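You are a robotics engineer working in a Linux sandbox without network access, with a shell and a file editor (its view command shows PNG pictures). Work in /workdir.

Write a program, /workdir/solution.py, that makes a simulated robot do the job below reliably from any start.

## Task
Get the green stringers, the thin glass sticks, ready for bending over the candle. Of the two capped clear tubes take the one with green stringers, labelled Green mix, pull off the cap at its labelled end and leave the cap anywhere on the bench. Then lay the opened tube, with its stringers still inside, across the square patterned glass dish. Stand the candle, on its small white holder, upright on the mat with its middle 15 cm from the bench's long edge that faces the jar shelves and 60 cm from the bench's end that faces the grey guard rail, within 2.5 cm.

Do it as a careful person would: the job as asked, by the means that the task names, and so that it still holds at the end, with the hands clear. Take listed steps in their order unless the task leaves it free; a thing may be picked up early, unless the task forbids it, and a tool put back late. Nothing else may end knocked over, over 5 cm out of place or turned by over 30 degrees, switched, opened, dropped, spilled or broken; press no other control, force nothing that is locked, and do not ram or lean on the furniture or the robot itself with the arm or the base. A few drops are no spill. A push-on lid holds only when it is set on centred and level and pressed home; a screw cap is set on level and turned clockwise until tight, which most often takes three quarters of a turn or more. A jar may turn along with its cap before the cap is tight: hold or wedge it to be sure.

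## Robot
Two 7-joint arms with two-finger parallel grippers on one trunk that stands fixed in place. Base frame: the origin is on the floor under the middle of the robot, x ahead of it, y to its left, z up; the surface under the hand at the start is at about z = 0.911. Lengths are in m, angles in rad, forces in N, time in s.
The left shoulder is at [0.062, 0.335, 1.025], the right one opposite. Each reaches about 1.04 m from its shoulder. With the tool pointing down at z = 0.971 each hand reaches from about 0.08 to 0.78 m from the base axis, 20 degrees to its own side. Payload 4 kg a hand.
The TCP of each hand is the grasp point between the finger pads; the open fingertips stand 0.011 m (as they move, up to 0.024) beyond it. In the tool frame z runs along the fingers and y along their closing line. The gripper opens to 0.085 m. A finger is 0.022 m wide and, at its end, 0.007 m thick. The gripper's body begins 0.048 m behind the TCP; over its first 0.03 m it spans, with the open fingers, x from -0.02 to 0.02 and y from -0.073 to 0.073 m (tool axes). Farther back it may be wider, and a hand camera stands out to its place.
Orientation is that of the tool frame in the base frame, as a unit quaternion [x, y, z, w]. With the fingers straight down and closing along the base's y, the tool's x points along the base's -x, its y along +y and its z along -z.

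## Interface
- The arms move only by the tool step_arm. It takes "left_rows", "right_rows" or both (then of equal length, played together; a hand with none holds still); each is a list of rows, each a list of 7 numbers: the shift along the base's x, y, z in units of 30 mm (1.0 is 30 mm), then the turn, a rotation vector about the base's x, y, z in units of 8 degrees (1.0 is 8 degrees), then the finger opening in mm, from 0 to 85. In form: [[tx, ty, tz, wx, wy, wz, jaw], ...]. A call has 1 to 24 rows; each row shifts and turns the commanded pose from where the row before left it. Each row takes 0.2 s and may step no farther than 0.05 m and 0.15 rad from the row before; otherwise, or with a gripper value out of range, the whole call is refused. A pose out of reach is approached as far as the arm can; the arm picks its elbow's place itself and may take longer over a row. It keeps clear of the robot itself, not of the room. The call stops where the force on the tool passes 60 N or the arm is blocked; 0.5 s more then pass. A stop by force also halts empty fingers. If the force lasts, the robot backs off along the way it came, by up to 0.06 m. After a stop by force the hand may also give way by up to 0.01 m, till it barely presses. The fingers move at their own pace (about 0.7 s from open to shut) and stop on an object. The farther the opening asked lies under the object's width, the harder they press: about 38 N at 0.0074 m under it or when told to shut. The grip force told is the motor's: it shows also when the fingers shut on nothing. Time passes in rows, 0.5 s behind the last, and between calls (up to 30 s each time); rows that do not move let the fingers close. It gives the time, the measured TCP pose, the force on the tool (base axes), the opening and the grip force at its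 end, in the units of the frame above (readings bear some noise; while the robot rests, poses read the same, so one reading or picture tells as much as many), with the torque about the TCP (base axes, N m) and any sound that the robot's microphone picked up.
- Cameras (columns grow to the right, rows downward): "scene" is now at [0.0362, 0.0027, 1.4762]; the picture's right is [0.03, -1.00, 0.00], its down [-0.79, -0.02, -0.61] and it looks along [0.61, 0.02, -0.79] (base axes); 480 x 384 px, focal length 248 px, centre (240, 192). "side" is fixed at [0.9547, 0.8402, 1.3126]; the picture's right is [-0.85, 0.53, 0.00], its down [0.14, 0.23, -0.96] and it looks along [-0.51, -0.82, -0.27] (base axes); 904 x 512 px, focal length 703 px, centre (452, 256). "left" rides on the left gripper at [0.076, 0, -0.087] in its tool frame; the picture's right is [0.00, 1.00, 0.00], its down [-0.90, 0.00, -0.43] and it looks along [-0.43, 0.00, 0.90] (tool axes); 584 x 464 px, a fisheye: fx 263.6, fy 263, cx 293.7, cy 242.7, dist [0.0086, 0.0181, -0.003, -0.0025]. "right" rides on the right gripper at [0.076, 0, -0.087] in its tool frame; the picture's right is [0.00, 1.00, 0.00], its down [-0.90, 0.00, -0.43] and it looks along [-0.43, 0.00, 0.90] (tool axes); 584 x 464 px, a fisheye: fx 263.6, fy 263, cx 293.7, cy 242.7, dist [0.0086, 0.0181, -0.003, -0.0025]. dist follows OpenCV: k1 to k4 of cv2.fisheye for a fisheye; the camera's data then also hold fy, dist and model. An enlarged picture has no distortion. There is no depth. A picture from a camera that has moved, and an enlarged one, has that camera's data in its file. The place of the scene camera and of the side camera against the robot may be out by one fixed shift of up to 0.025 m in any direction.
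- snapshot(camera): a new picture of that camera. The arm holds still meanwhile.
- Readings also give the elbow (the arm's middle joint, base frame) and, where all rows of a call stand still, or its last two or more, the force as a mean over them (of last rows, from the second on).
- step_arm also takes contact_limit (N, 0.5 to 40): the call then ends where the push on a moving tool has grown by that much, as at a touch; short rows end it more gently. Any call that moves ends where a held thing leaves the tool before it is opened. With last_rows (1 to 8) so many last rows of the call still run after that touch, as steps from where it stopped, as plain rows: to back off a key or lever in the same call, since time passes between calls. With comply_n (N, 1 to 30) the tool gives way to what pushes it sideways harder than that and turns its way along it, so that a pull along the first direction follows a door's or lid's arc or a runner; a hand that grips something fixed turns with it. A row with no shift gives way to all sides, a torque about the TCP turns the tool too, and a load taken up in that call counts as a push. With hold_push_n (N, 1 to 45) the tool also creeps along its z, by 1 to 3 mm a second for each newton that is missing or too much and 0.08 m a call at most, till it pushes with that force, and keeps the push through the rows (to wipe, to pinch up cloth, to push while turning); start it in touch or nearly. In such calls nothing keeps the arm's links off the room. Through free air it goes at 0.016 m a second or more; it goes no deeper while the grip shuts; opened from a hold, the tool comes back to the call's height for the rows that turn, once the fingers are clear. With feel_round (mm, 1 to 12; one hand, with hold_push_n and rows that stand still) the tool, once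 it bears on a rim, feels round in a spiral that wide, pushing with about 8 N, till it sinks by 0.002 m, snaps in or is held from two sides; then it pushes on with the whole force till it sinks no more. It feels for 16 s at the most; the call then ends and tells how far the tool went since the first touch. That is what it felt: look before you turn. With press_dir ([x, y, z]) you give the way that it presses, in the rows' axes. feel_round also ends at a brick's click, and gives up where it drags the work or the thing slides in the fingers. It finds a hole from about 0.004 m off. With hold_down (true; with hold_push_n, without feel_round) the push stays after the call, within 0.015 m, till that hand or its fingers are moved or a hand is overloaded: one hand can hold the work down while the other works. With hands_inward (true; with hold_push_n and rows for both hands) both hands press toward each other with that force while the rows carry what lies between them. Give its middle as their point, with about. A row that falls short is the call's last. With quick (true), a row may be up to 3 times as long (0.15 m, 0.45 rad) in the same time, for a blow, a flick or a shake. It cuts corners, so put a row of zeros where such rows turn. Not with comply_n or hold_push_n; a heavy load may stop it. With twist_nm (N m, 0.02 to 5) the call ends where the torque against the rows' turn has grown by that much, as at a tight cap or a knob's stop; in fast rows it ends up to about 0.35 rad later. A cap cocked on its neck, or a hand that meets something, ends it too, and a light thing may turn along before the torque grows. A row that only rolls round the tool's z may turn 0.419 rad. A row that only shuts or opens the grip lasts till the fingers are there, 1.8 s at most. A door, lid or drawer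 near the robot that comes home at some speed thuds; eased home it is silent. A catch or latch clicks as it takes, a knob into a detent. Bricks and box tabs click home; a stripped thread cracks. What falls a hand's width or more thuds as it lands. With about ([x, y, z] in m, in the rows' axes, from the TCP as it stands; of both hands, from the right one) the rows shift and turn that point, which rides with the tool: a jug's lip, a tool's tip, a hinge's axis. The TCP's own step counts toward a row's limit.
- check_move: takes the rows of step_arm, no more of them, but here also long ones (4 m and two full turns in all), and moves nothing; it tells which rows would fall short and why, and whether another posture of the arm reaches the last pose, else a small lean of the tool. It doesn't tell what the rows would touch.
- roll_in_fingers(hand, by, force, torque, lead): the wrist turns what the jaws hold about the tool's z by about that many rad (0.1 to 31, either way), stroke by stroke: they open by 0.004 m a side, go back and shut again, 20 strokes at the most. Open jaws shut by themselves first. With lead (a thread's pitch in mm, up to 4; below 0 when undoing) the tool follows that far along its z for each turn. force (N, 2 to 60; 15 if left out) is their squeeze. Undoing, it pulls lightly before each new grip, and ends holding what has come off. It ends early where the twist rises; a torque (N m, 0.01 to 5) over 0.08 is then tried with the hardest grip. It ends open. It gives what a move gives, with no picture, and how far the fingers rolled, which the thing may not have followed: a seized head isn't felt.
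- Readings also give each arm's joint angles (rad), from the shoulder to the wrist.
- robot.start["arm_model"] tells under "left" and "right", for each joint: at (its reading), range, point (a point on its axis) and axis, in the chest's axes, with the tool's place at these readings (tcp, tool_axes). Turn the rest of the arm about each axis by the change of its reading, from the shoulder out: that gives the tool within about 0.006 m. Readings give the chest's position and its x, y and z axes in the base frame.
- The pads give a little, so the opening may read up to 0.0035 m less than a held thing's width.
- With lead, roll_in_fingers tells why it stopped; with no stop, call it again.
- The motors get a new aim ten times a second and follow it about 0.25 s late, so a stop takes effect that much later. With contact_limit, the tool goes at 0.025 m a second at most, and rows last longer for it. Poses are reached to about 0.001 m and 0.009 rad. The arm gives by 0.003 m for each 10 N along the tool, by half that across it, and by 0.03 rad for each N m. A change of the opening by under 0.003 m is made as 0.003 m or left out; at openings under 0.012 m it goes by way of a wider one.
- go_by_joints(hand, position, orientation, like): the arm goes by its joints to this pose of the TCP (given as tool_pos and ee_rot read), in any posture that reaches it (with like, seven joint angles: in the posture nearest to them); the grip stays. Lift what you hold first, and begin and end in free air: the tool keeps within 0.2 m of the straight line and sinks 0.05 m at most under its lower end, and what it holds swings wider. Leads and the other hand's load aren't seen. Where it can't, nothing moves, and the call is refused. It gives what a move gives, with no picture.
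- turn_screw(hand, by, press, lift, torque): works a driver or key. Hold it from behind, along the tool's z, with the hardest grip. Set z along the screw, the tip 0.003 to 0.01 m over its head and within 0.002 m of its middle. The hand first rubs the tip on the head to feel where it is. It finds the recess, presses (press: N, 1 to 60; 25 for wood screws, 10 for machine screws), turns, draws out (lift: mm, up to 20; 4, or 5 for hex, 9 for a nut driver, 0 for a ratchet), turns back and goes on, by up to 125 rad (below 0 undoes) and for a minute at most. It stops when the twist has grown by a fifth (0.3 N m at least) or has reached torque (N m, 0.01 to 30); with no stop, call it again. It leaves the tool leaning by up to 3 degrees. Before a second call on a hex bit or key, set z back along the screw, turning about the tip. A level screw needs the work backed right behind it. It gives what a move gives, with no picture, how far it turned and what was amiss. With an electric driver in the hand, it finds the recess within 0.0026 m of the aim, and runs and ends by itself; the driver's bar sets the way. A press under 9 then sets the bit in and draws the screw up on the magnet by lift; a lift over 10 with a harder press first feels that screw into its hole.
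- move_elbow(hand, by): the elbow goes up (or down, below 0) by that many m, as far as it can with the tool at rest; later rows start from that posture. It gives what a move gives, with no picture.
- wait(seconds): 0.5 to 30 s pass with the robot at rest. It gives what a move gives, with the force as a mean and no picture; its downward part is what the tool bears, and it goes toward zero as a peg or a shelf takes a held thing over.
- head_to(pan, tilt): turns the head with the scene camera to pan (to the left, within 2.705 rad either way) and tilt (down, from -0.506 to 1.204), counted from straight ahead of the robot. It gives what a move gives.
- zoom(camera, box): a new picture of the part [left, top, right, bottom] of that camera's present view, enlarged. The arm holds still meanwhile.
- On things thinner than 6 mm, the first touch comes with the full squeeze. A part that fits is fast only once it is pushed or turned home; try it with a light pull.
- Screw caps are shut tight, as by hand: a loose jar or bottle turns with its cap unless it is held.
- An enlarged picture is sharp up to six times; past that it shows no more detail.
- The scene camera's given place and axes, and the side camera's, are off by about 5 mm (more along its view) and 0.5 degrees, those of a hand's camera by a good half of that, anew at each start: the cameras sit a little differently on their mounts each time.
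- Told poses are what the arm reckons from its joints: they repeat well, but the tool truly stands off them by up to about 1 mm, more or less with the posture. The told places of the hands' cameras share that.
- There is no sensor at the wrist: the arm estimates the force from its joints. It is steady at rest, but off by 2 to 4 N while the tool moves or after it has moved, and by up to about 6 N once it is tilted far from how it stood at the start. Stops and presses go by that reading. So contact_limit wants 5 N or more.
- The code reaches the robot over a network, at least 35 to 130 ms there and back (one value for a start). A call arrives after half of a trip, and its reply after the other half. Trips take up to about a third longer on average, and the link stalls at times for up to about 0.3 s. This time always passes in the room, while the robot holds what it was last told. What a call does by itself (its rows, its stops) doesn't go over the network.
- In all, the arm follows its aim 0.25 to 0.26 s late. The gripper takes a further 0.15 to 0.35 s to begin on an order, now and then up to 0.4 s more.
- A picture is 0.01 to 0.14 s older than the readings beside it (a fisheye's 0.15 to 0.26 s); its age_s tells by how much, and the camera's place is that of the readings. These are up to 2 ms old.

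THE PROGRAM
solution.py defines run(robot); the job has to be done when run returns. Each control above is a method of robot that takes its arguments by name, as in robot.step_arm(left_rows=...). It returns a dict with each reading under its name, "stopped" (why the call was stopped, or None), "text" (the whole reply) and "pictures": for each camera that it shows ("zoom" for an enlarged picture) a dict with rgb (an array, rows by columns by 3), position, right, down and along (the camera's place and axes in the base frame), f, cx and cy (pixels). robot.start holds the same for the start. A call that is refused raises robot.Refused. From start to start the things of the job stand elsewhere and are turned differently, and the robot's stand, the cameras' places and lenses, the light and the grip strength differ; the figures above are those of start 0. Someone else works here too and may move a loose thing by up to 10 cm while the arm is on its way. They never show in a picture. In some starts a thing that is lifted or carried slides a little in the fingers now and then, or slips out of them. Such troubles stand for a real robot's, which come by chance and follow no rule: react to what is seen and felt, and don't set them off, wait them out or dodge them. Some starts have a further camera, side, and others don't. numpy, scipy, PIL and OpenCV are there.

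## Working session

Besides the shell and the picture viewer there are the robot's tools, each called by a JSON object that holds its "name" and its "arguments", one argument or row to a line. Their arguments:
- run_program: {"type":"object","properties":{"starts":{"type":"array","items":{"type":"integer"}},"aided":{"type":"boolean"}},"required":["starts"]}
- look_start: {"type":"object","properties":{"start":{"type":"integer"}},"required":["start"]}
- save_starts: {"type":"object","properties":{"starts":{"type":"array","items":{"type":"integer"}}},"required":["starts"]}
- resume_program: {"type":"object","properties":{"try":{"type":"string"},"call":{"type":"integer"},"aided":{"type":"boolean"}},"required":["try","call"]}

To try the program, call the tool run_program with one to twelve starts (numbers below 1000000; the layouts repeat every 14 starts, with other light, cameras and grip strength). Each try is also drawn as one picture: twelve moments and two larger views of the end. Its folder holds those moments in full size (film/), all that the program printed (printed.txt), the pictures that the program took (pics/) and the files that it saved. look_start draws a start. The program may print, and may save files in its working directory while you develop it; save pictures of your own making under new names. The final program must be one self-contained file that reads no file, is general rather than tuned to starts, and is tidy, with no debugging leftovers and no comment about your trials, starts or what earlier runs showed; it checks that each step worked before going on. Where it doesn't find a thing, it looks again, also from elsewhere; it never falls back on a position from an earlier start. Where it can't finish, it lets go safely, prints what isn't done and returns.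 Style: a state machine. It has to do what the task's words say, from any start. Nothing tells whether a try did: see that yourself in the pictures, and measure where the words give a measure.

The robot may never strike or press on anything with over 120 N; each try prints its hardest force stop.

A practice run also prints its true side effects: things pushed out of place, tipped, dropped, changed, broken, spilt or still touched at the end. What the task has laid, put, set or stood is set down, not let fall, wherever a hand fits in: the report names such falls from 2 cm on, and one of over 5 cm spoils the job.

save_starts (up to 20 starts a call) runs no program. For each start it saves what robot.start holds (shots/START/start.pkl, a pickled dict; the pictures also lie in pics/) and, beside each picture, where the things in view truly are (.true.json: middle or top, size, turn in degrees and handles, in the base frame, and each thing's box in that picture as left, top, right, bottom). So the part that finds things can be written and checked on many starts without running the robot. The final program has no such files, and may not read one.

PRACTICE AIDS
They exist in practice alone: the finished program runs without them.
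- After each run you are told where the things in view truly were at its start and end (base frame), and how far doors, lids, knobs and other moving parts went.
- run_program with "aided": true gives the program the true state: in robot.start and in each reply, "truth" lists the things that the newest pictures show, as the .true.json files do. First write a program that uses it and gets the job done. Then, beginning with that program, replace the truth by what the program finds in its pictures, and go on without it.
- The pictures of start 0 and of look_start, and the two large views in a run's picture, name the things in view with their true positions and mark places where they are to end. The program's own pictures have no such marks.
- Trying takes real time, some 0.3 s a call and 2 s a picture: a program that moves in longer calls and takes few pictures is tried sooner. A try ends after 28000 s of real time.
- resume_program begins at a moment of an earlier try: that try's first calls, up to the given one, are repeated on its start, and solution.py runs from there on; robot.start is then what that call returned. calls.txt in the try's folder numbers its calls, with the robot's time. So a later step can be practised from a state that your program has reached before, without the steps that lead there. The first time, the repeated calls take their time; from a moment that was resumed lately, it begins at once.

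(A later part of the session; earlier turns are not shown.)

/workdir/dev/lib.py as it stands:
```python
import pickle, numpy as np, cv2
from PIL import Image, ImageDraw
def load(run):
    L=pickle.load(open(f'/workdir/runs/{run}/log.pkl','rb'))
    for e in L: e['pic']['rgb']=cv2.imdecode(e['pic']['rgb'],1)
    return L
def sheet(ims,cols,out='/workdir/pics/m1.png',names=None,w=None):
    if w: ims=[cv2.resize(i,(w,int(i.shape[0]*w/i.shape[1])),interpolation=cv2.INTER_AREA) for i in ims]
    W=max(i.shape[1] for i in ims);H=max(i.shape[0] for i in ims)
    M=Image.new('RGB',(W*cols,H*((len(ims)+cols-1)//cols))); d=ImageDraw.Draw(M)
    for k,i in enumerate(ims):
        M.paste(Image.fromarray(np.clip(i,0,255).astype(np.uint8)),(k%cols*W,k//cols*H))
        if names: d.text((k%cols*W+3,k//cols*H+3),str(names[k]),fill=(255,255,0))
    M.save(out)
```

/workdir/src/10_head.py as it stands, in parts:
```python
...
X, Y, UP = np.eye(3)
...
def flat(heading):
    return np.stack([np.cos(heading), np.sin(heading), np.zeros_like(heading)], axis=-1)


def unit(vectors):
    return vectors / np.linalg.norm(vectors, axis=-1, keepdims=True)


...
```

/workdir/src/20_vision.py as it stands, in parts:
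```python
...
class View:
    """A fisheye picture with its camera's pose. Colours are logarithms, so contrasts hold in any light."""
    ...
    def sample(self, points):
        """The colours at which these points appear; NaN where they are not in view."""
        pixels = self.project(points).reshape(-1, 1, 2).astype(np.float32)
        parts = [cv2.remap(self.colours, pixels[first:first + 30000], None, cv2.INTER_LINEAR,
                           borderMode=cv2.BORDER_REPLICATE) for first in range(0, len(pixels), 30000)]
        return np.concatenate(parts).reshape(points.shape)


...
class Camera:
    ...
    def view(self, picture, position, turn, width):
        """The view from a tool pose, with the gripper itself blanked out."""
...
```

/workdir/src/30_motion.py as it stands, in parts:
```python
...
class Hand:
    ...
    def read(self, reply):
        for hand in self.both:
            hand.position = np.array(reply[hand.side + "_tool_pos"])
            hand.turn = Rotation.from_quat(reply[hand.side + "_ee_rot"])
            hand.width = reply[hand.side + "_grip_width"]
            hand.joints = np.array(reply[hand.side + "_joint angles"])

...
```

{"name": "run_program", "arguments": {
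  "starts": [207,208,209,210,211,212,213]
}}

```text
start 207: the program ran to its end; ended at 198 s after 134 calls; force stops 0; side effects: none; picture: runs/023_start207/film.png
truly, at the start (base frame, m): stringer tube middle [0.458, -0.226, 0.921], turned 69.0 degrees; fused glass dish middle [0.402, 0.252, 0.923], turned -63.0 degrees; kiln post middle [0.474, 0.05, 0.92], turned 87.0 degrees; mesh mat top [0.5, 0.01, 0.911], turned 90.0 degrees; candle middle [0.474, 0.052, 0.968], turned 90.0 degrees; stringer bundle middle [0.456, -0.226, 0.92], turned 69.0 degrees; stringer section middle [0.436, -0.164, 0.914], turned to 0.0 degrees (shut 0.0, open 135.0); stringer section middle [0.419, -0.154, 0.914], turned to -0.0 degrees (shut 0.0, open 135.0); stringer section middle [0.415, -0.157, 0.914], turned to -0.0 degrees (shut 0.0, open 135.0); stringer section middle [0.441, -0.161, 0.914], turned to 0.0 degrees (shut 0.0, open 135.0); stringer tube middle [0.467, -0.258, 0.921], turned 70.0 degrees; stringer section middle [0.401, -0.147, 0.914], turned to 0.0 degrees (shut 0.0, open 135.0); stringer section middle [0.362, 0.144, 0.912], turned to 0.0 degrees (shut 0.0, open 135.0); stringer section middle [0.394, 0.139, 0.912], turned to -0.0 degrees (shut 0.0, open 135.0); stringer bundle middle [0.466, -0.258, 0.92], turned 70.0 degrees; stringer section middle [0.33, 0.149, 0.912], turned to 0.0 degrees (shut 0.0, open 135.0)
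truly, at the end (base frame, m): stringer tube middle [0.404, 0.252, 0.934], turned 117.0 degrees; fused glass dish middle [0.402, 0.252, 0.923], turned -63.0 degrees; kiln post middle [0.373, 0.02, 0.92], turned 101.0 degrees; mesh mat top [0.5, 0.01, 0.911], turned 90.0 degrees; tube cap middle [0.538, -0.432, 0.915], turned -69.0 degrees; tube cap middle [0.621, -0.373, 0.916], turned 90.0 degrees; tube cap middle [0.674, -0.335, 0.921], turned 70.0 degrees; stringer bundle middle [0.403, 0.252, 0.933], turned 117.0 degrees; stringer tube middle [0.658, -0.27, 0.919], turned -116.0 degrees; stringer section middle [0.696, -0.292, 0.915], turned to 0.0 degrees (shut 0.0, open 135.0); stringer section middle [0.661, -0.276, 0.914], turned to 0.0 degrees (shut 0.0, open 135.0); stringer section middle [0.682, -0.283, 0.915], turned to 0.0 degrees (shut 0.0, open 135.0); stringer section middle [0.7, -0.289, 0.915], turned to 0.0 degrees (shut 0.0, open 135.0); stringer section middle [0.717, -0.3, 0.915], turned to 0.0 degrees (shut 0.0, open 135.0); stringer section middle [0.732, -0.309, 0.915], turned to 0.0 degrees (shut 0.0, open 135.0); stringer section middle [0.735, -0.306, 0.915], turned to 0.0 degrees (shut 0.0, open 135.0)
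truly, parts that move: stringer section turns from 0 (shut) to 135 (open) degrees: 0 at the start, 0 to 0 on the way, 0 at the end; stringer section turns from 0 (shut) to 135 (open) degrees: -0 at the start, -0 to -0 on the way, -0 at the end; stringer section turns from 0 (shut) to 135 (open) degrees: -0 at the start, -0 to -0 on the way, -0 at the end; stringer section turns from 0 (shut) to 135 (open) degrees: 0 at the start, 0 to 0 on the way, 0 at the end; stringer section turns from 0 (shut) to 135 (open) degrees: 0 at the start, 0 to 0 on the way, 0 at the end; stringer section turns from 0 (shut) to 135 (open) degrees: 0 at the start, 0 to 0 on the way, 0 at the end; stringer section turns from 0 (shut) to 135 (open) degrees: -0 at the start, -0 to -0 on the way, -0 at the end; stringer section turns from 0 (shut) to 135 (open) degrees: 0 at the start, 0 to 0 on the way, 0 at the end
The job is done.

start 208: the program ran to its end; ended at 175 s after 123 calls; force stops 0; side effects: none; picture: runs/023_start208/film.png
truly, at the start (base frame, m): stringer tube middle [0.458, -0.276, 0.921], turned 69.0 degrees; fused glass dish middle [0.377, 0.258, 0.923], turned -49.0 degrees; kiln post middle [0.474, 0.0, 0.92], turned 87.0 degrees; mesh mat top [0.5, -0.04, 0.911], turned 90.0 degrees; candle middle [0.474, 0.002, 0.968], turned 90.0 degrees; stringer section middle [0.362, 0.094, 0.912], turned to 0.0 degrees (shut 0.0, open 135.0); stringer section middle [0.394, 0.089, 0.912], turned to -0.0 degrees (shut 0.0, open 135.0); stringer bundle middle [0.456, -0.276, 0.92], turned 69.0 degrees; stringer section middle [0.401, -0.197, 0.914], turned to 0.0 degrees (shut 0.0, open 135.0); stringer section middle [0.419, -0.204, 0.914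], turned to -0.0 degrees (shut 0.0, open 135.0); stringer section middle [0.33, 0.099, 0.912], turned to 0.0 degrees (shut 0.0, open 135.0); stringer section middle [0.384, -0.187, 0.914], turned to -0.0 degrees (shut 0.0, open 135.0); stringer tube middle [0.467, -0.308, 0.921], turned 70.0 degrees; stringer bundle middle [0.466, -0.308, 0.92], turned 70.0 degrees; stringer section middle [0.361, -0.162, 0.912], turned to -0.0 degrees (shut 0.0, open 135.0); stringer section middle [0.485, -0.241, 0.914], turned to -0.0 degrees (shut 0.0, open 135.0)
truly, at the end (base frame, m): stringer tube middle [0.376, 0.257, 0.934], turned -49.0 degrees; fused glass dish middle [0.377, 0.258, 0.923], turned -49.0 degrees; kiln post middle [0.375, -0.026, 0.92], turned 102.0 degrees; mesh mat top [0.5, -0.04, 0.911], turned 90.0 degrees; tube cap middle [0.621, -0.423, 0.916], turned 90.0 degrees; tube cap middle [0.493, -0.488, 0.915], turned -67.0 degrees; tube cap middle [0.674, -0.385, 0.921], turned 70.0 degrees; stringer tube middle [0.658, -0.32, 0.919], turned -116.0 degrees; stringer section middle [0.661, -0.326, 0.914], turned to 0.0 degrees (shut 0.0, open 135.0); stringer section middle [0.682, -0.333, 0.915], turned to 0.0 degrees (shut 0.0, open 135.0); stringer section middle [0.647, -0.316, 0.915], turned to 0.0 degrees (shut 0.0, open 135.0); stringer section middle [0.696, -0.342, 0.915], turned to 0.0 degrees (shut 0.0, open 135.0); stringer section middle [0.626, -0.309, 0.914], turned to 0.0 degrees (shut 0.0, open 135.0); stringer section middle [0.717, -0.35, 0.915], turned to 0.0 degrees (shut 0.0, open 135.0); stringer section middle [0.612, -0.299, 0.915], turned to 0.0 degrees (shut 0.0, open 135.0); stringer section middle [0.732, -0.359, 0.915],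 turned to 0.0 degrees (shut 0.0, open 135.0)
truly, parts that move: stringer section turns from 0 (shut) to 135 (open) degrees: 0 at the start, 0 to 0 on the way, 0 at the end; stringer section turns from 0 (shut) to 135 (open) degrees: -0 at the start, -0 to -0 on the way, -0 at the end; stringer section turns from 0 (shut) to 135 (open) degrees: 0 at the start, 0 to 0 on the way, 0 at the end; stringer section turns from 0 (shut) to 135 (open) degrees: -0 at the start, -0 to -0 on the way, -0 at the end; stringer section turns from 0 (shut) to 135 (open) degrees: 0 at the start, 0 to 0 on the way, 0 at the end; stringer section turns from 0 (shut) to 135 (open) degrees: -0 at the start, -0 to -0 on the way, -0 at the end; stringer section turns from 0 (shut) to 135 (open) degrees: -0 at the start, -0 to -0 on the way, -0 at the end; stringer section turns from 0 (shut) to 135 (open) degrees: -0 at the start, -0 to -0 on the way, -0 at the end
The job is done.

start 209: the program ran to its end; ended at 182 s after 123 calls; force stops 0; side effects: none; picture: runs/023_start209/film.png
truly, at the start (base frame, m): stringer tube middle [0.458, -0.226, 0.921], turned 69.0 degrees; fused glass dish middle [0.36, 0.266, 0.923], turned 72.0 degrees; kiln post middle [0.474, 0.05, 0.92], turned 87.0 degrees; mesh mat top [0.5, 0.01, 0.911], turned 90.0 degrees; candle middle [0.474, 0.052, 0.968], turned 90.0 degrees; stringer section middle [0.384, -0.137, 0.914], turned to -0.0 degrees (shut 0.0, open 135.0); stringer section middle [0.325, -0.095, 0.912], turned to -0.0 degrees (shut 0.0, open 135.0); stringer section middle [0.332, -0.092, 0.912], turned to 0.0 degrees (shut 0.0, open 135.0); stringer section middle [0.415, -0.157, 0.914], turned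 to -0.0 degrees (shut 0.0, open 135.0); stringer section middle [0.419, -0.153, 0.914], turned to -0.0 degrees (shut 0.0, open 135.0); stringer section middle [0.33, 0.149, 0.912], turned to 0.0 degrees (shut 0.0, open 135.0); tweezers middle [0.407, -0.064, 0.912], turned -6.0 degrees; tweezers arm middle [0.419, -0.065, 0.916], turned to -0.0 degrees (shut 0.0, open 4.0); stringer bundle middle [0.456, -0.225, 0.92], turned 69.0 degrees; stringer tube middle [0.468, -0.258, 0.921], turned 70.0 degrees; stringer bundle middle [0.466, -0.258, 0.92], turned 70.0 degrees
truly, at the end (base frame, m): stringer tube middle [0.361, 0.267, 0.934], turned -17.0 degrees; fused glass dish middle [0.36, 0.266, 0.923], turned 72.0 degrees; kiln post middle [0.376, 0.02, 0.92], turned 103.0 degrees; mesh mat top [0.5, 0.01, 0.911], turned 90.0 degrees; tube cap middle [0.537, -0.426, 0.915], turned -60.0 degrees; tube cap middle [0.621, -0.372, 0.916], turned 90.0 degrees; tube cap middle [0.674, -0.335, 0.921], turned 70.0 degrees; stringer bundle middle [0.361, 0.267, 0.933], turned -17.0 degrees; stringer tube middle [0.658, -0.269, 0.919], turned -116.0 degrees; stringer bundle middle [0.466, -0.258, 0.92], turned 70.0 degrees; stringer tube middle [0.468, -0.258, 0.921], turned 70.0 degrees; glass tile middle [0.65, 0.168, 0.915], turned 125.0 degrees; glass tile middle [0.682, 0.187, 0.912], turned 145.0 degrees; glass tile middle [0.621, 0.151, 0.915], turned 110.0 degrees; gas lighter middle [0.835, 0.38, 0.919], turned 90.0 degrees; lighter trigger middle [0.842, 0.356, 0.919], slid to -0.0 (shut 0.0, open 0.007)
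truly, parts that move: stringer section turns from 0 (shut) to 135 (open) degrees: -0 at the start, -0 to -0 on the way, -0 at the end; stringer section turns from 0 (shut) to 135 (open) degrees: -0 at the start, -0 to -0 on the way, -0 at the end; stringer section turns from 0 (shut) to 135 (open) degrees: 0 at the start, 0 to 0 on the way, 0 at the end; stringer section turns from 0 (shut) to 135 (open) degrees: -0 at the start, -0 to -0 on the way, -0 at the end; stringer section turns from 0 (shut) to 135 (open) degrees: -0 at the start, -0 to -0 on the way, -0 at the end; stringer section turns from 0 (shut) to 135 (open) degrees: 0 at the start, 0 to 0 on the way, 0 at the end; tweezers arm turns from 0 (shut) to 4 (open) degrees: -0 at the start, -0 to -0 on the way, -0 at the end; stringer section turns from 0 (shut) to 135 (open) degrees: -0 at the start, -0 to -0 on the way, -0 at the end
The job is done.

start 210: the program ran to its end; ended at 189 s after 129 calls; force stops 0; side effects: none; picture: runs/023_start210/film.png
truly, at the start (base frame, m): stringer tube middle [0.508, -0.226, 0.921], turned 69.0 degrees; fused glass dish middle [0.447, 0.27, 0.923], turned -1.0 degrees; kiln post middle [0.524, 0.05, 0.92], turned 87.0 degrees; mesh mat top [0.55, 0.01, 0.911], turned 90.0 degrees; candle middle [0.524, 0.052, 0.968], turned 90.0 degrees; stringer section middle [0.375, -0.095, 0.912], turned to -0.0 degrees (shut 0.0, open 135.0); stringer section middle [0.382, -0.092, 0.912], turned to 0.0 degrees (shut 0.0, open 135.0); stringer section middle [0.411, -0.112, 0.912], turned to -0.0 degrees (shut 0.0, open 135.0); stringer section middle [0.434, -0.137, 0.914], turned to -0.0 degrees (shut 0.0, open 135.0); stringer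 section middle [0.393, -0.09, 0.911], turned to -0.0 degrees (shut 0.0, open 135.0); stringer section middle [0.418, -0.109, 0.912], turned to 0.0 degrees (shut 0.0, open 135.0); stringer section middle [0.451, -0.147, 0.914], turned to 0.0 degrees (shut 0.0, open 135.0); stringer section middle [0.428, -0.107, 0.911], turned to -0.0 degrees (shut 0.0, open 135.0); stringer section middle [0.447, -0.13, 0.912], turned to -0.0 degrees (shut 0.0, open 135.0); stringer section middle [0.465, -0.157, 0.914], turned to -0.0 degrees (shut 0.0, open 135.0); stringer section middle [0.455, -0.126, 0.912], turned to -0.0 degrees (shut 0.0, open 135.0)
truly, at the end (base frame, m): stringer tube middle [0.448, 0.268, 0.934], turned 90.0 degrees; fused glass dish middle [0.447, 0.27, 0.923], turned -1.0 degrees; kiln post middle [0.423, 0.028, 0.92], turned 102.0 degrees; mesh mat top [0.55, 0.01, 0.911], turned 90.0 degrees; tube cap middle [0.546, -0.43, 0.915], turned -65.0 degrees; tube cap middle [0.671, -0.373, 0.916], turned 90.0 degrees; stringer bundle middle [0.447, 0.268, 0.933], turned 90.0 degrees; tube cap middle [0.724, -0.335, 0.921], turned 70.0 degrees; stringer bundle middle [0.516, -0.258, 0.92], turned 70.0 degrees; stringer tube middle [0.517, -0.259, 0.921], turned 70.0 degrees; stringer tube middle [0.708, -0.27, 0.919], turned -116.0 degrees; stringer section middle [0.676, -0.259, 0.914], turned to 0.0 degrees (shut 0.0, open 135.0); stringer section middle [0.711, -0.276, 0.914], turned to 0.0 degrees (shut 0.0, open 135.0); stringer section middle [0.697, -0.266, 0.915], turned to 0.0 degrees (shut 0.0, open 135.0); stringer section middle [0.662, -0.249, 0.915], turned to 0.0 degrees (shut 0.0, open 135.0); stringer section middle [0.732, -0.283,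 0.915], turned to 0.0 degrees (shut 0.0, open 135.0)
truly, parts that move: stringer section turns from 0 (shut) to 135 (open) degrees: -0 at the start, -0 to -0 on the way, -0 at the end; stringer section turns from 0 (shut) to 135 (open) degrees: 0 at the start, 0 to 0 on the way, 0 at the end; stringer section turns from 0 (shut) to 135 (open) degrees: -0 at the start, -0 to -0 on the way, -0 at the end; stringer section turns from 0 (shut) to 135 (open) degrees: -0 at the start, -0 to -0 on the way, -0 at the end; stringer section turns from 0 (shut) to 135 (open) degrees: -0 at the start, -0 to -0 on the way, -0 at the end; stringer section turns from 0 (shut) to 135 (open) degrees: 0 at the start, 0 to 0 on the way, 0 at the end; stringer section turns from 0 (shut) to 135 (open) degrees: 0 at the start, 0 to 0 on the way, 0 at the end; stringer section turns from 0 (shut) to 135 (open) degrees: -0 at the start, -0 to -0 on the way, -0 at the end
The job is done.

start 211: the program ran to its end; ended at 199 s after 129 calls; force stops 0; side effects: none; picture: runs/023_start211/film.png
truly, at the start (base frame, m): stringer tube middle [0.508, -0.226, 0.921], turned 69.0 degrees; fused glass dish middle [0.477, 0.306, 0.923], turned -79.0 degrees; kiln post middle [0.524, 0.05, 0.92], turned 87.0 degrees; mesh mat top [0.55, 0.01, 0.911], turned 90.0 degrees; candle middle [0.524, 0.052, 0.968], turned 90.0 degrees; tweezers middle [0.457, -0.064, 0.912], turned -6.0 degrees; tweezers arm middle [0.469, -0.065, 0.916], turned to -0.0 degrees (shut 0.0, open 4.0); stringer bundle middle [0.506, -0.226, 0.92], turned 69.0 degrees; stringer tube middle [0.517, -0.258, 0.921], turned 70.0 degrees; stringer bundle middle [0.516, -0.258, 0.92],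 turned 70.0 degrees; glass tile middle [0.671, 0.151, 0.915], turned 110.0 degrees; glass tile middle [0.7, 0.168, 0.915], turned 125.0 degrees
truly, at the end (base frame, m): stringer tube middle [0.479, 0.307, 0.934], turned 101.0 degrees; fused glass dish middle [0.477, 0.306, 0.923], turned -79.0 degrees; kiln post middle [0.427, 0.026, 0.92], turned 101.0 degrees; mesh mat top [0.55, 0.01, 0.911], turned 90.0 degrees; tube cap middle [0.542, -0.431, 0.915], turned -65.0 degrees; stringer bundle middle [0.478, 0.307, 0.933], turned 101.0 degrees; tube cap middle [0.671, -0.373, 0.916], turned 90.0 degrees; tube cap middle [0.724, -0.335, 0.921], turned 70.0 degrees; stringer bundle middle [0.516, -0.258, 0.92], turned 70.0 degrees; stringer tube middle [0.517, -0.258, 0.921], turned 70.0 degrees; stringer tube middle [0.708, -0.27, 0.919], turned -116.0 degrees; stringer section middle [0.711, -0.276, 0.914], turned to 0.0 degrees (shut 0.0, open 135.0); stringer section middle [0.697, -0.266, 0.915], turned to 0.0 degrees (shut 0.0, open 135.0); stringer section middle [0.732, -0.283, 0.915], turned to 0.0 degrees (shut 0.0, open 135.0); stringer section middle [0.746, -0.292, 0.915], turned to 0.0 degrees (shut 0.0, open 135.0); stringer section middle [0.767, -0.3, 0.915], turned to 0.0 degrees (shut 0.0, open 135.0)
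truly, parts that move: tweezers arm turns from 0 (shut) to 4 (open) degrees: -0 at the start, -0 to -0 on the way, -0 at the end; stringer section turns from 0 (shut) to 135 (open) degrees: 0 at the start, 0 to 0 on the way, 0 at the end; stringer section turns from 0 (shut) to 135 (open) degrees: 0 at the start, 0 to 0 on the way, 0 at the end; stringer section turns from 0 (shut) to 135 (open) degrees: 0 at the start, 0 to 0 on the way, 0 at the end; stringer section turns from 0 (shut) to 135 (open) degrees: -0 at the start, -0 to -0 on the way, -0 at the end; stringer section turns from 0 (shut) to 135 (open) degrees: -0 at the start, -0 to -0 on the way, -0 at the end; stringer section turns from 0 (shut) to 135 (open) degrees: -0 at the start, -0 to -0 on the way, -0 at the end; stringer section turns from 0 (shut) to 135 (open) degrees: -0 at the start, -0 to -0 on the way, -0 at the end
The job is done.

start 212: the program ran to its end; ended at 189 s after 133 calls; force stops 0; side effects: none; picture: runs/023_start212/film.png
truly, at the start (base frame, m): stringer tube middle [0.458, -0.276, 0.921], turned 69.0 degrees; fused glass dish middle [0.424, 0.181, 0.923], turned -167.0 degrees; kiln post middle [0.474, 0.0, 0.92], turned 87.0 degrees; mesh mat top [0.5, -0.04, 0.911], turned 90.0 degrees; candle middle [0.474, 0.002, 0.968], turned 90.0 degrees; stringer section middle [0.384, -0.187, 0.914], turned to -0.0 degrees (shut 0.0, open 135.0); stringer section middle [0.325, -0.145, 0.912], turned to -0.0 degrees (shut 0.0, open 135.0); stringer section middle [0.361, -0.162, 0.912], turned to -0.0 degrees (shut 0.0, open 135.0); stringer section middle [0.332, -0.142, 0.912], turned to 0.0 degrees (shut 0.0, open 135.0); tweezers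 middle [0.407, -0.114, 0.912], turned -6.0 degrees; tweezers arm middle [0.419, -0.115, 0.916], turned to -0.0 degrees (shut 0.0, open 4.0); stringer bundle middle [0.456, -0.276, 0.92], turned 69.0 degrees; stringer tube middle [0.467, -0.308, 0.921], turned 70.0 degrees; glass tile middle [0.621, 0.101, 0.915], turned 110.0 degrees; stringer bundle middle [0.466, -0.308, 0.92], turned 70.0 degrees; glass tile middle [0.65, 0.118, 0.915], turned 125.0 degrees
truly, at the end (base frame, m): stringer tube middle [0.425, 0.181, 0.934], turned 103.0 degrees; fused glass dish middle [0.424, 0.181, 0.923], turned -167.0 degrees; kiln post middle [0.374, -0.027, 0.92], turned 102.0 degrees; mesh mat top [0.5, -0.04, 0.911], turned 90.0 degrees; tube cap middle [0.499, -0.486, 0.915], turned -67.0 degrees; tube cap middle [0.621, -0.423, 0.916], turned 90.0 degrees; tube cap middle [0.674, -0.385, 0.921], turned 70.0 degrees; stringer tube middle [0.658, -0.32, 0.919], turned -116.0 degrees; stringer section middle [0.7, -0.339, 0.915], turned to 0.0 degrees (shut 0.0, open 135.0); stringer section middle [0.687, -0.33, 0.914], turned to 0.0 degrees (shut 0.0, open 135.0); stringer section middle [0.717, -0.35, 0.915], turned to 0.0 degrees (shut 0.0, open 135.0); stringer section middle [0.732, -0.359, 0.915], turned to 0.0 degrees (shut 0.0, open 135.0); stringer section middle [0.722, -0.347, 0.915], turned to 0.0 degrees (shut 0.0, open 135.0); stringer section middle [0.735, -0.356, 0.915], turned to 0.0 degrees (shut 0.0, open 135.0); stringer bundle middle [0.466, -0.308, 0.92], turned 70.0 degrees; stringer section middle [0.752, -0.366, 0.915], turned to 0.0 degrees (shut 0.0, open 135.0)
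truly, parts that move: stringer section turns from 0 (shut) to 135 (open) degrees: -0 at the start, -0 to -0 on the way, -0 at the end; stringer section turns from 0 (shut) to 135 (open) degrees: -0 at the start, -0 to -0 on the way, -0 at the end; stringer section turns from 0 (shut) to 135 (open) degrees: -0 at the start, -0 to -0 on the way, -0 at the end; stringer section turns from 0 (shut) to 135 (open) degrees: 0 at the start, 0 to 0 on the way, 0 at the end; tweezers arm turns from 0 (shut) to 4 (open) degrees: -0 at the start, -0 to -0 on the way, -0 at the end; stringer section turns from 0 (shut) to 135 (open) degrees: -0 at the start, -0 to -0 on the way, -0 at the end; stringer section turns from 0 (shut) to 135 (open) degrees: -0 at the start, -0 to -0 on the way, -0 at the end; stringer section turns from 0 (shut) to 135 (open) degrees: -0 at the start, -0 to -0 on the way, -0 at the end
The job is done.

start 213: the program ran to its end; ended at 188 s after 129 calls; force stops 0; side effects: none; picture: runs/023_start213/film.png
truly, at the start (base frame, m): stringer tube middle [0.458, -0.226, 0.921], turned 69.0 degrees; fused glass dish middle [0.372, 0.274, 0.923], turned -17.0 degrees; kiln post middle [0.474, 0.05, 0.92], turned 87.0 degrees; mesh mat top [0.5, 0.01, 0.911], turned 90.0 degrees; candle middle [0.474, 0.052, 0.968], turned 90.0 degrees; stringer tube middle [0.467, -0.258, 0.921], turned 70.0 degrees; stringer bundle middle [0.456, -0.226, 0.92], turned 69.0 degrees; stringer section middle [0.362, 0.144, 0.912], turned to 0.0 degrees (shut 0.0, open 135.0); stringer bundle middle [0.466, -0.258, 0.92], turned 70.0 degrees; stringer section middle [0.394, 0.139, 0.912], turned to -0.0 degrees (shut 0.0, open 135.0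); stringer section middle [0.33, 0.149, 0.912], turned to 0.0 degrees (shut 0.0, open 135.0); stringer section middle [0.415, -0.157, 0.914], turned to -0.0 degrees (shut 0.0, open 135.0); stringer section middle [0.401, -0.147, 0.914], turned to 0.0 degrees (shut 0.0, open 135.0); stringer section middle [0.384, -0.137, 0.914], turned to -0.0 degrees (shut 0.0, open 135.0); stringer section middle [0.361, -0.112, 0.912], turned to -0.0 degrees (shut 0.0, open 135.0); stringer section middle [0.368, -0.109, 0.912], turned to 0.0 degrees (shut 0.0, open 135.0)
truly, at the end (base frame, m): stringer tube middle [0.373, 0.274, 0.934], turned 73.0 degrees; fused glass dish middle [0.372, 0.274, 0.923], turned -17.0 degrees; kiln post middle [0.37, 0.027, 0.92], turned 102.0 degrees; mesh mat top [0.5, 0.01, 0.911], turned 90.0 degrees; tube cap middle [0.53, -0.429, 0.915], turned -65.0 degrees; tube cap middle [0.621, -0.373, 0.916], turned 90.0 degrees; tube cap middle [0.674, -0.335, 0.921], turned 70.0 degrees; stringer bundle middle [0.372, 0.274, 0.933], turned 73.0 degrees; stringer tube middle [0.658, -0.27, 0.919], turned -116.0 degrees; stringer section middle [0.696, -0.292, 0.915], turned to 0.0 degrees (shut 0.0, open 135.0); stringer section middle [0.661, -0.276, 0.914], turned to 0.0 degrees (shut 0.0, open 135.0); stringer section middle [0.682, -0.283, 0.915], turned to 0.0 degrees (shut 0.0, open 135.0); stringer section middle [0.7, -0.289, 0.915], turned to 0.0 degrees (shut 0.0, open 135.0); stringer section middle [0.717, -0.3, 0.915], turned to 0.0 degrees (shut 0.0, open 135.0); stringer section middle [0.665, -0.272, 0.915], turned to 0.0 degrees (shut 0.0, open 135.0); stringer section middle [0.732, -0.309, 0.915], turned to 0.0 degrees (shut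 0.0, open 135.0)
truly, parts that move: stringer section turns from 0 (shut) to 135 (open) degrees: 0 at the start, 0 to 0 on the way, 0 at the end; stringer section turns from 0 (shut) to 135 (open) degrees: -0 at the start, -0 to -0 on the way, -0 at the end; stringer section turns from 0 (shut) to 135 (open) degrees: 0 at the start, 0 to 0 on the way, 0 at the end; stringer section turns from 0 (shut) to 135 (open) degrees: -0 at the start, -0 to -0 on the way, -0 at the end; stringer section turns from 0 (shut) to 135 (open) degrees: 0 at the start, 0 to 0 on the way, 0 at the end; stringer section turns from 0 (shut) to 135 (open) degrees: -0 at the start, -0 to -0 on the way, -0 at the end; stringer section turns from 0 (shut) to 135 (open) degrees: -0 at the start, -0 to -0 on the way, -0 at the end; stringer section turns from 0 (shut) to 135 (open) degrees: 0 at the start, 0 to 0 on the way, 0 at the end
The job is done.
```

```bash
cd /workdir && ls runs/023_start213/pics | tr '\n' ' '; echo; cat runs/023_start213/pics/$(ls runs/023_start213/pics | grep json | tail -1); echo; grep -n "def sheet" -A14 dev/lib.py; for r in runs/022_* runs/023_*; do cmp $r/solution.py solution.py; cat $r/printed.txt; done | sort | uniq -c
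```

```text
000_left.json 000_left.png 000_right.json 000_right.png 000_scene.json 000_scene.png 000_side.json 000_side.png 005_right.json 005_right.png 008_right.json 008_right.png 012_right.json 012_right.png 017_left.json 017_left.png 021_left.json 021_left.png 025_left.json 025_left.png 028_left.json 028_left.png 032_left.json 032_left.png 042_left.json 042_left.png 045_left.json 045_left.png 047_right.json 047_right.png 051_left.json 051_left.png 054_right.json 054_right.png 058_right.json 058_right.png 065_left.json 065_left.png 075_left.json 075_left.png 077_right.json 077_right.png 081_left.json 081_left.png 083_right.json 083_right.png 086_left.json 086_left.png 089_right.json 089_right.png 093_left.json 093_left.png 095_left.json 095_left.png 103_left.json 103_left.png 111_right.json 111_right.png 115_right.json 115_right.png 118_right.json 118_right.png 130_right.json 130_right.png 133_right.json 133_right.png 139_right.json 139_right.png 142_right.json 142_right.png 145_right.json 145_right.png 150_left.json 150_left.png 153_left.json 153_left.png 
{"position": [0.4999, 0.4799, 1.2958], "right": [-0.8832, -0.469, 0.0026], "down": [-0.4507, 0.8473, -0.2809], "along": [0.1295, -0.2492, -0.9598], "f": 263.6, "cx": 293.7, "cy": 242.7, "fy": 263.0, "dist": [0.0086, 0.0181, -0.003, -0.0025], "model": "fisheye", "age_s": 0.207}
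7:def sheet(ims,cols,out='/workdir/pics/m1.png',names=None,w=None):
8-    if w: ims=[cv2.resize(i,(w,int(i.shape[0]*w/i.shape[1])),interpolation=cv2.INTER_AREA) for i in ims]
9-    W=max(i.shape[1] for i in ims);H=max(i.shape[0] for i in ims)
10-    M=Image.new('RGB',(W*cols,H*((len(ims)+cols-1)//cols))); d=ImageDraw.Draw(M)
11-    for k,i in enumerate(ims):
12-        M.paste(Image.fromarray(np.clip(i,0,255).astype(np.uint8)),(k%cols*W,k//cols*H))
13-        if names: d.text((k%cols*W+3,k//cols*H+3),str(names[k]),fill=(255,255,0))
14-    M.save(out)
     14 The job is done.
```

```bash
cd /workdir && cat > dev/endcheck.py <<'EOF'
import sys,json,os
exec(open('/workdir/dev/v.py').read())
def pics(run,side):
    d=f'/workdir/runs/{run}/pics/'; out=[]
    for f in sorted(os.listdir(d)):
        if f.endswith(side+'.json'):
            j=json.load(open(d+f)); j['rgb']=np.array(Image.open(d+f[:-4]+'png').convert('RGB'))
            out.append(View(j,np.array(j['position']),np.array([j['right'],j['down'],j['along']])))
    return out
def facing(view,point,w,h,n=200):
    z=unit(point-view.position); r=unit(np.cross(z,UP)); u=np.cross(r,z)
    P=point+np.linspace(-w/2,w/2,n)[None,:,None]*r+np.linspace(h/2,-h/2,int(n*h/w))[:,None,None]*u
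    return np.nan_to_num(np.exp(view.sample(P))-16).clip(0,255).astype('u1')
def above(view,place,w,h,n=600):
    a=flat(place[3]); b=flat(place[3]+np.pi/2)
    P=place[:3]+np.linspace(-w/2,w/2,n)[None,:,None]*a+np.linspace(h/2,-h/2,int(n*h/w))[:,None,None]*b
    return np.nan_to_num(np.exp(view.sample(P))-16).clip(0,255).astype('u1')
EOF
cat > /tmp/c.py <<'EOF'
exec(open('/workdir/dev/endcheck.py').read())
# start: (mat, post, dish, tube, tube heading)
T={200:((.55,.01),(.422,.023),(.423,.284),(.424,.285),90),201:((.5,.01),(.376,.022),(.478,.27),(.478,.269),92),202:((.5,.01),(.374,.021),(.437,.309),(.439,.309),91),
203:((.5,.06),(.371,.078),(.443,.38),(.443,.38),75),204:((.55,-.04),(.425,-.023),(.499,.271),(.502,.273),82),205:((.5,-.04),(.374,-.025),(.394,.222),(.394,.221),-39),
206:((.55,.01),(.424,.023),(.422,.205),(.421,.204),-45),207:((.5,.01),(.373,.02),(.402,.252),(.404,.252),117),208:((.5,-.04),(.375,-.026),(.377,.258),(.376,.257),-49),
209:((.5,.01),(.376,.02),(.36,.266),(.361,.267),-17),210:((.55,.01),(.423,.028),(.447,.27),(.448,.268),90),211:((.55,.01),(.427,.026),(.477,.306),(.479,.307),101),
212:((.5,-.04),(.374,-.027),(.424,.181),(.425,.181),103),213:((.5,.01),(.37,.027),(.372,.274),(.373,.274),73)}
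A=[];B=[]
for n,(mat,post,dish,tube,h) in T.items():
    run=glob.glob(f'/workdir/runs/02[23]_start{n}')[0].split('/')[-1]
    print(n,'holder off %.0f mm'%(1000*np.linalg.norm(np.array(post)-mat-[-.12,.01])),'tube off %.0f mm'%(1000*np.linalg.norm(np.array(tube)-dish)))
    A.append(facing(pics(run,'right')[-4],np.array([*post,0.965]),0.075,0.15,180))
    B.append(above(pics(run,'left')[-2],np.array([*tube,0.934,radians(h)]),0.52,0.11,640))
sheet(A,7,'/workdir/pics/m1.png',list(T)); sheet(B,2,'/workdir/pics/m2.png',list(T))
EOF
python3 /tmp/c.py
```

```text
200 holder off 9 mm tube off 1 mm
201 holder off 4 mm tube off 1 mm
202 holder off 6 mm tube off 2 mm
203 holder off 12 mm tube off 0 mm
204 holder off 9 mm tube off 4 mm
205 holder off 8 mm tube off 1 mm
206 holder off 7 mm tube off 1 mm
207 holder off 7 mm tube off 2 mm
208 holder off 6 mm tube off 1 mm
209 holder off 4 mm tube off 1 mm
210 holder off 11 mm tube off 2 mm
211 holder off 7 mm tube off 2 mm
212 holder off 7 mm tube off 1 mm
213 holder off 12 mm tube off 1 mm
```

View /workdir/pics/m1.png

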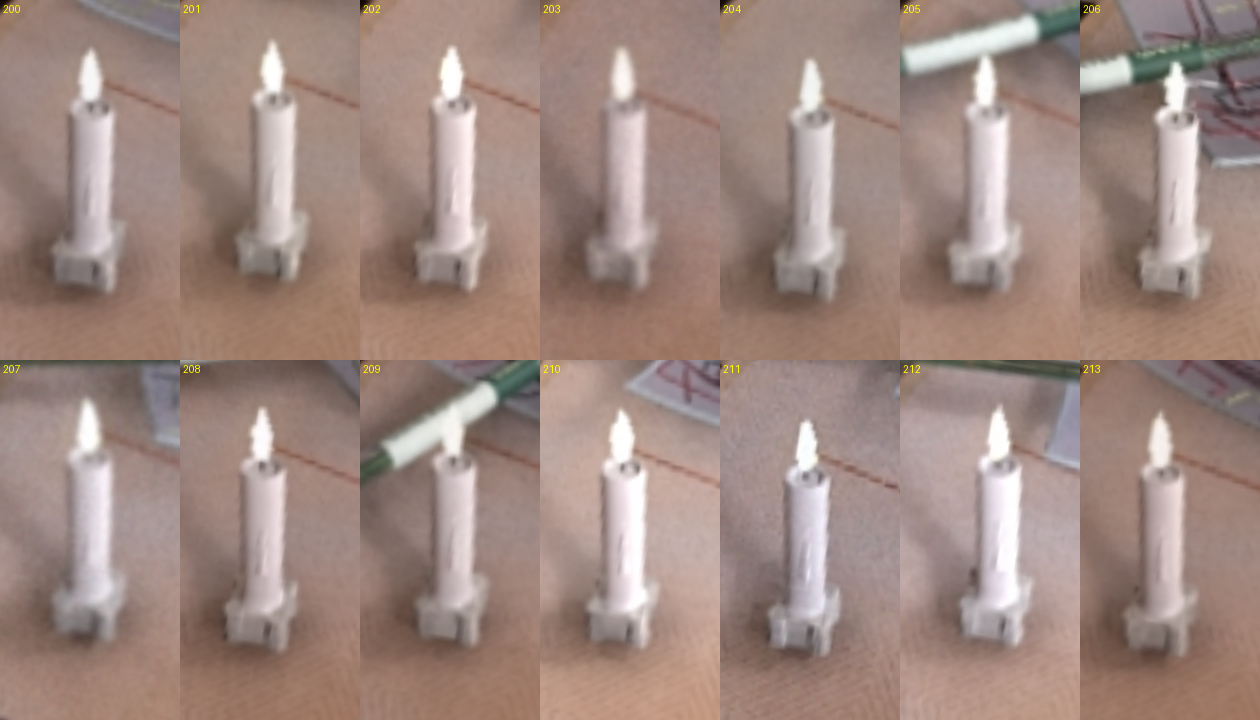

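View /workdir/pics/m2.png

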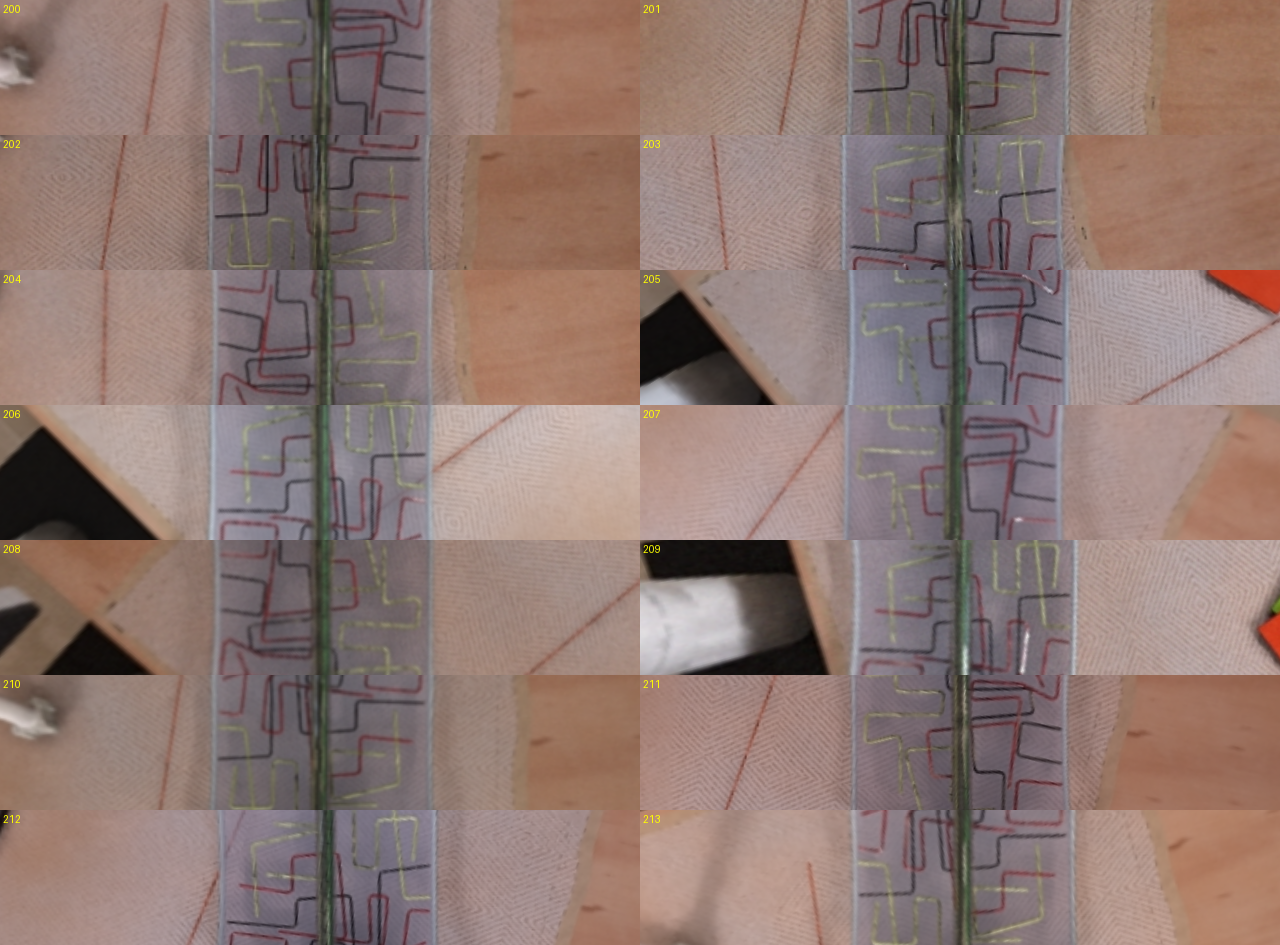

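```bash
cd /workdir && md5sum solution.py && sed -i 's/radians(h)\]/radians(h-90)]/' /tmp/c.py && python3 /tmp/c.py >/dev/null
```

```text
a8c89197ddbb7cbc88106867dcf48f93  solution.py
```

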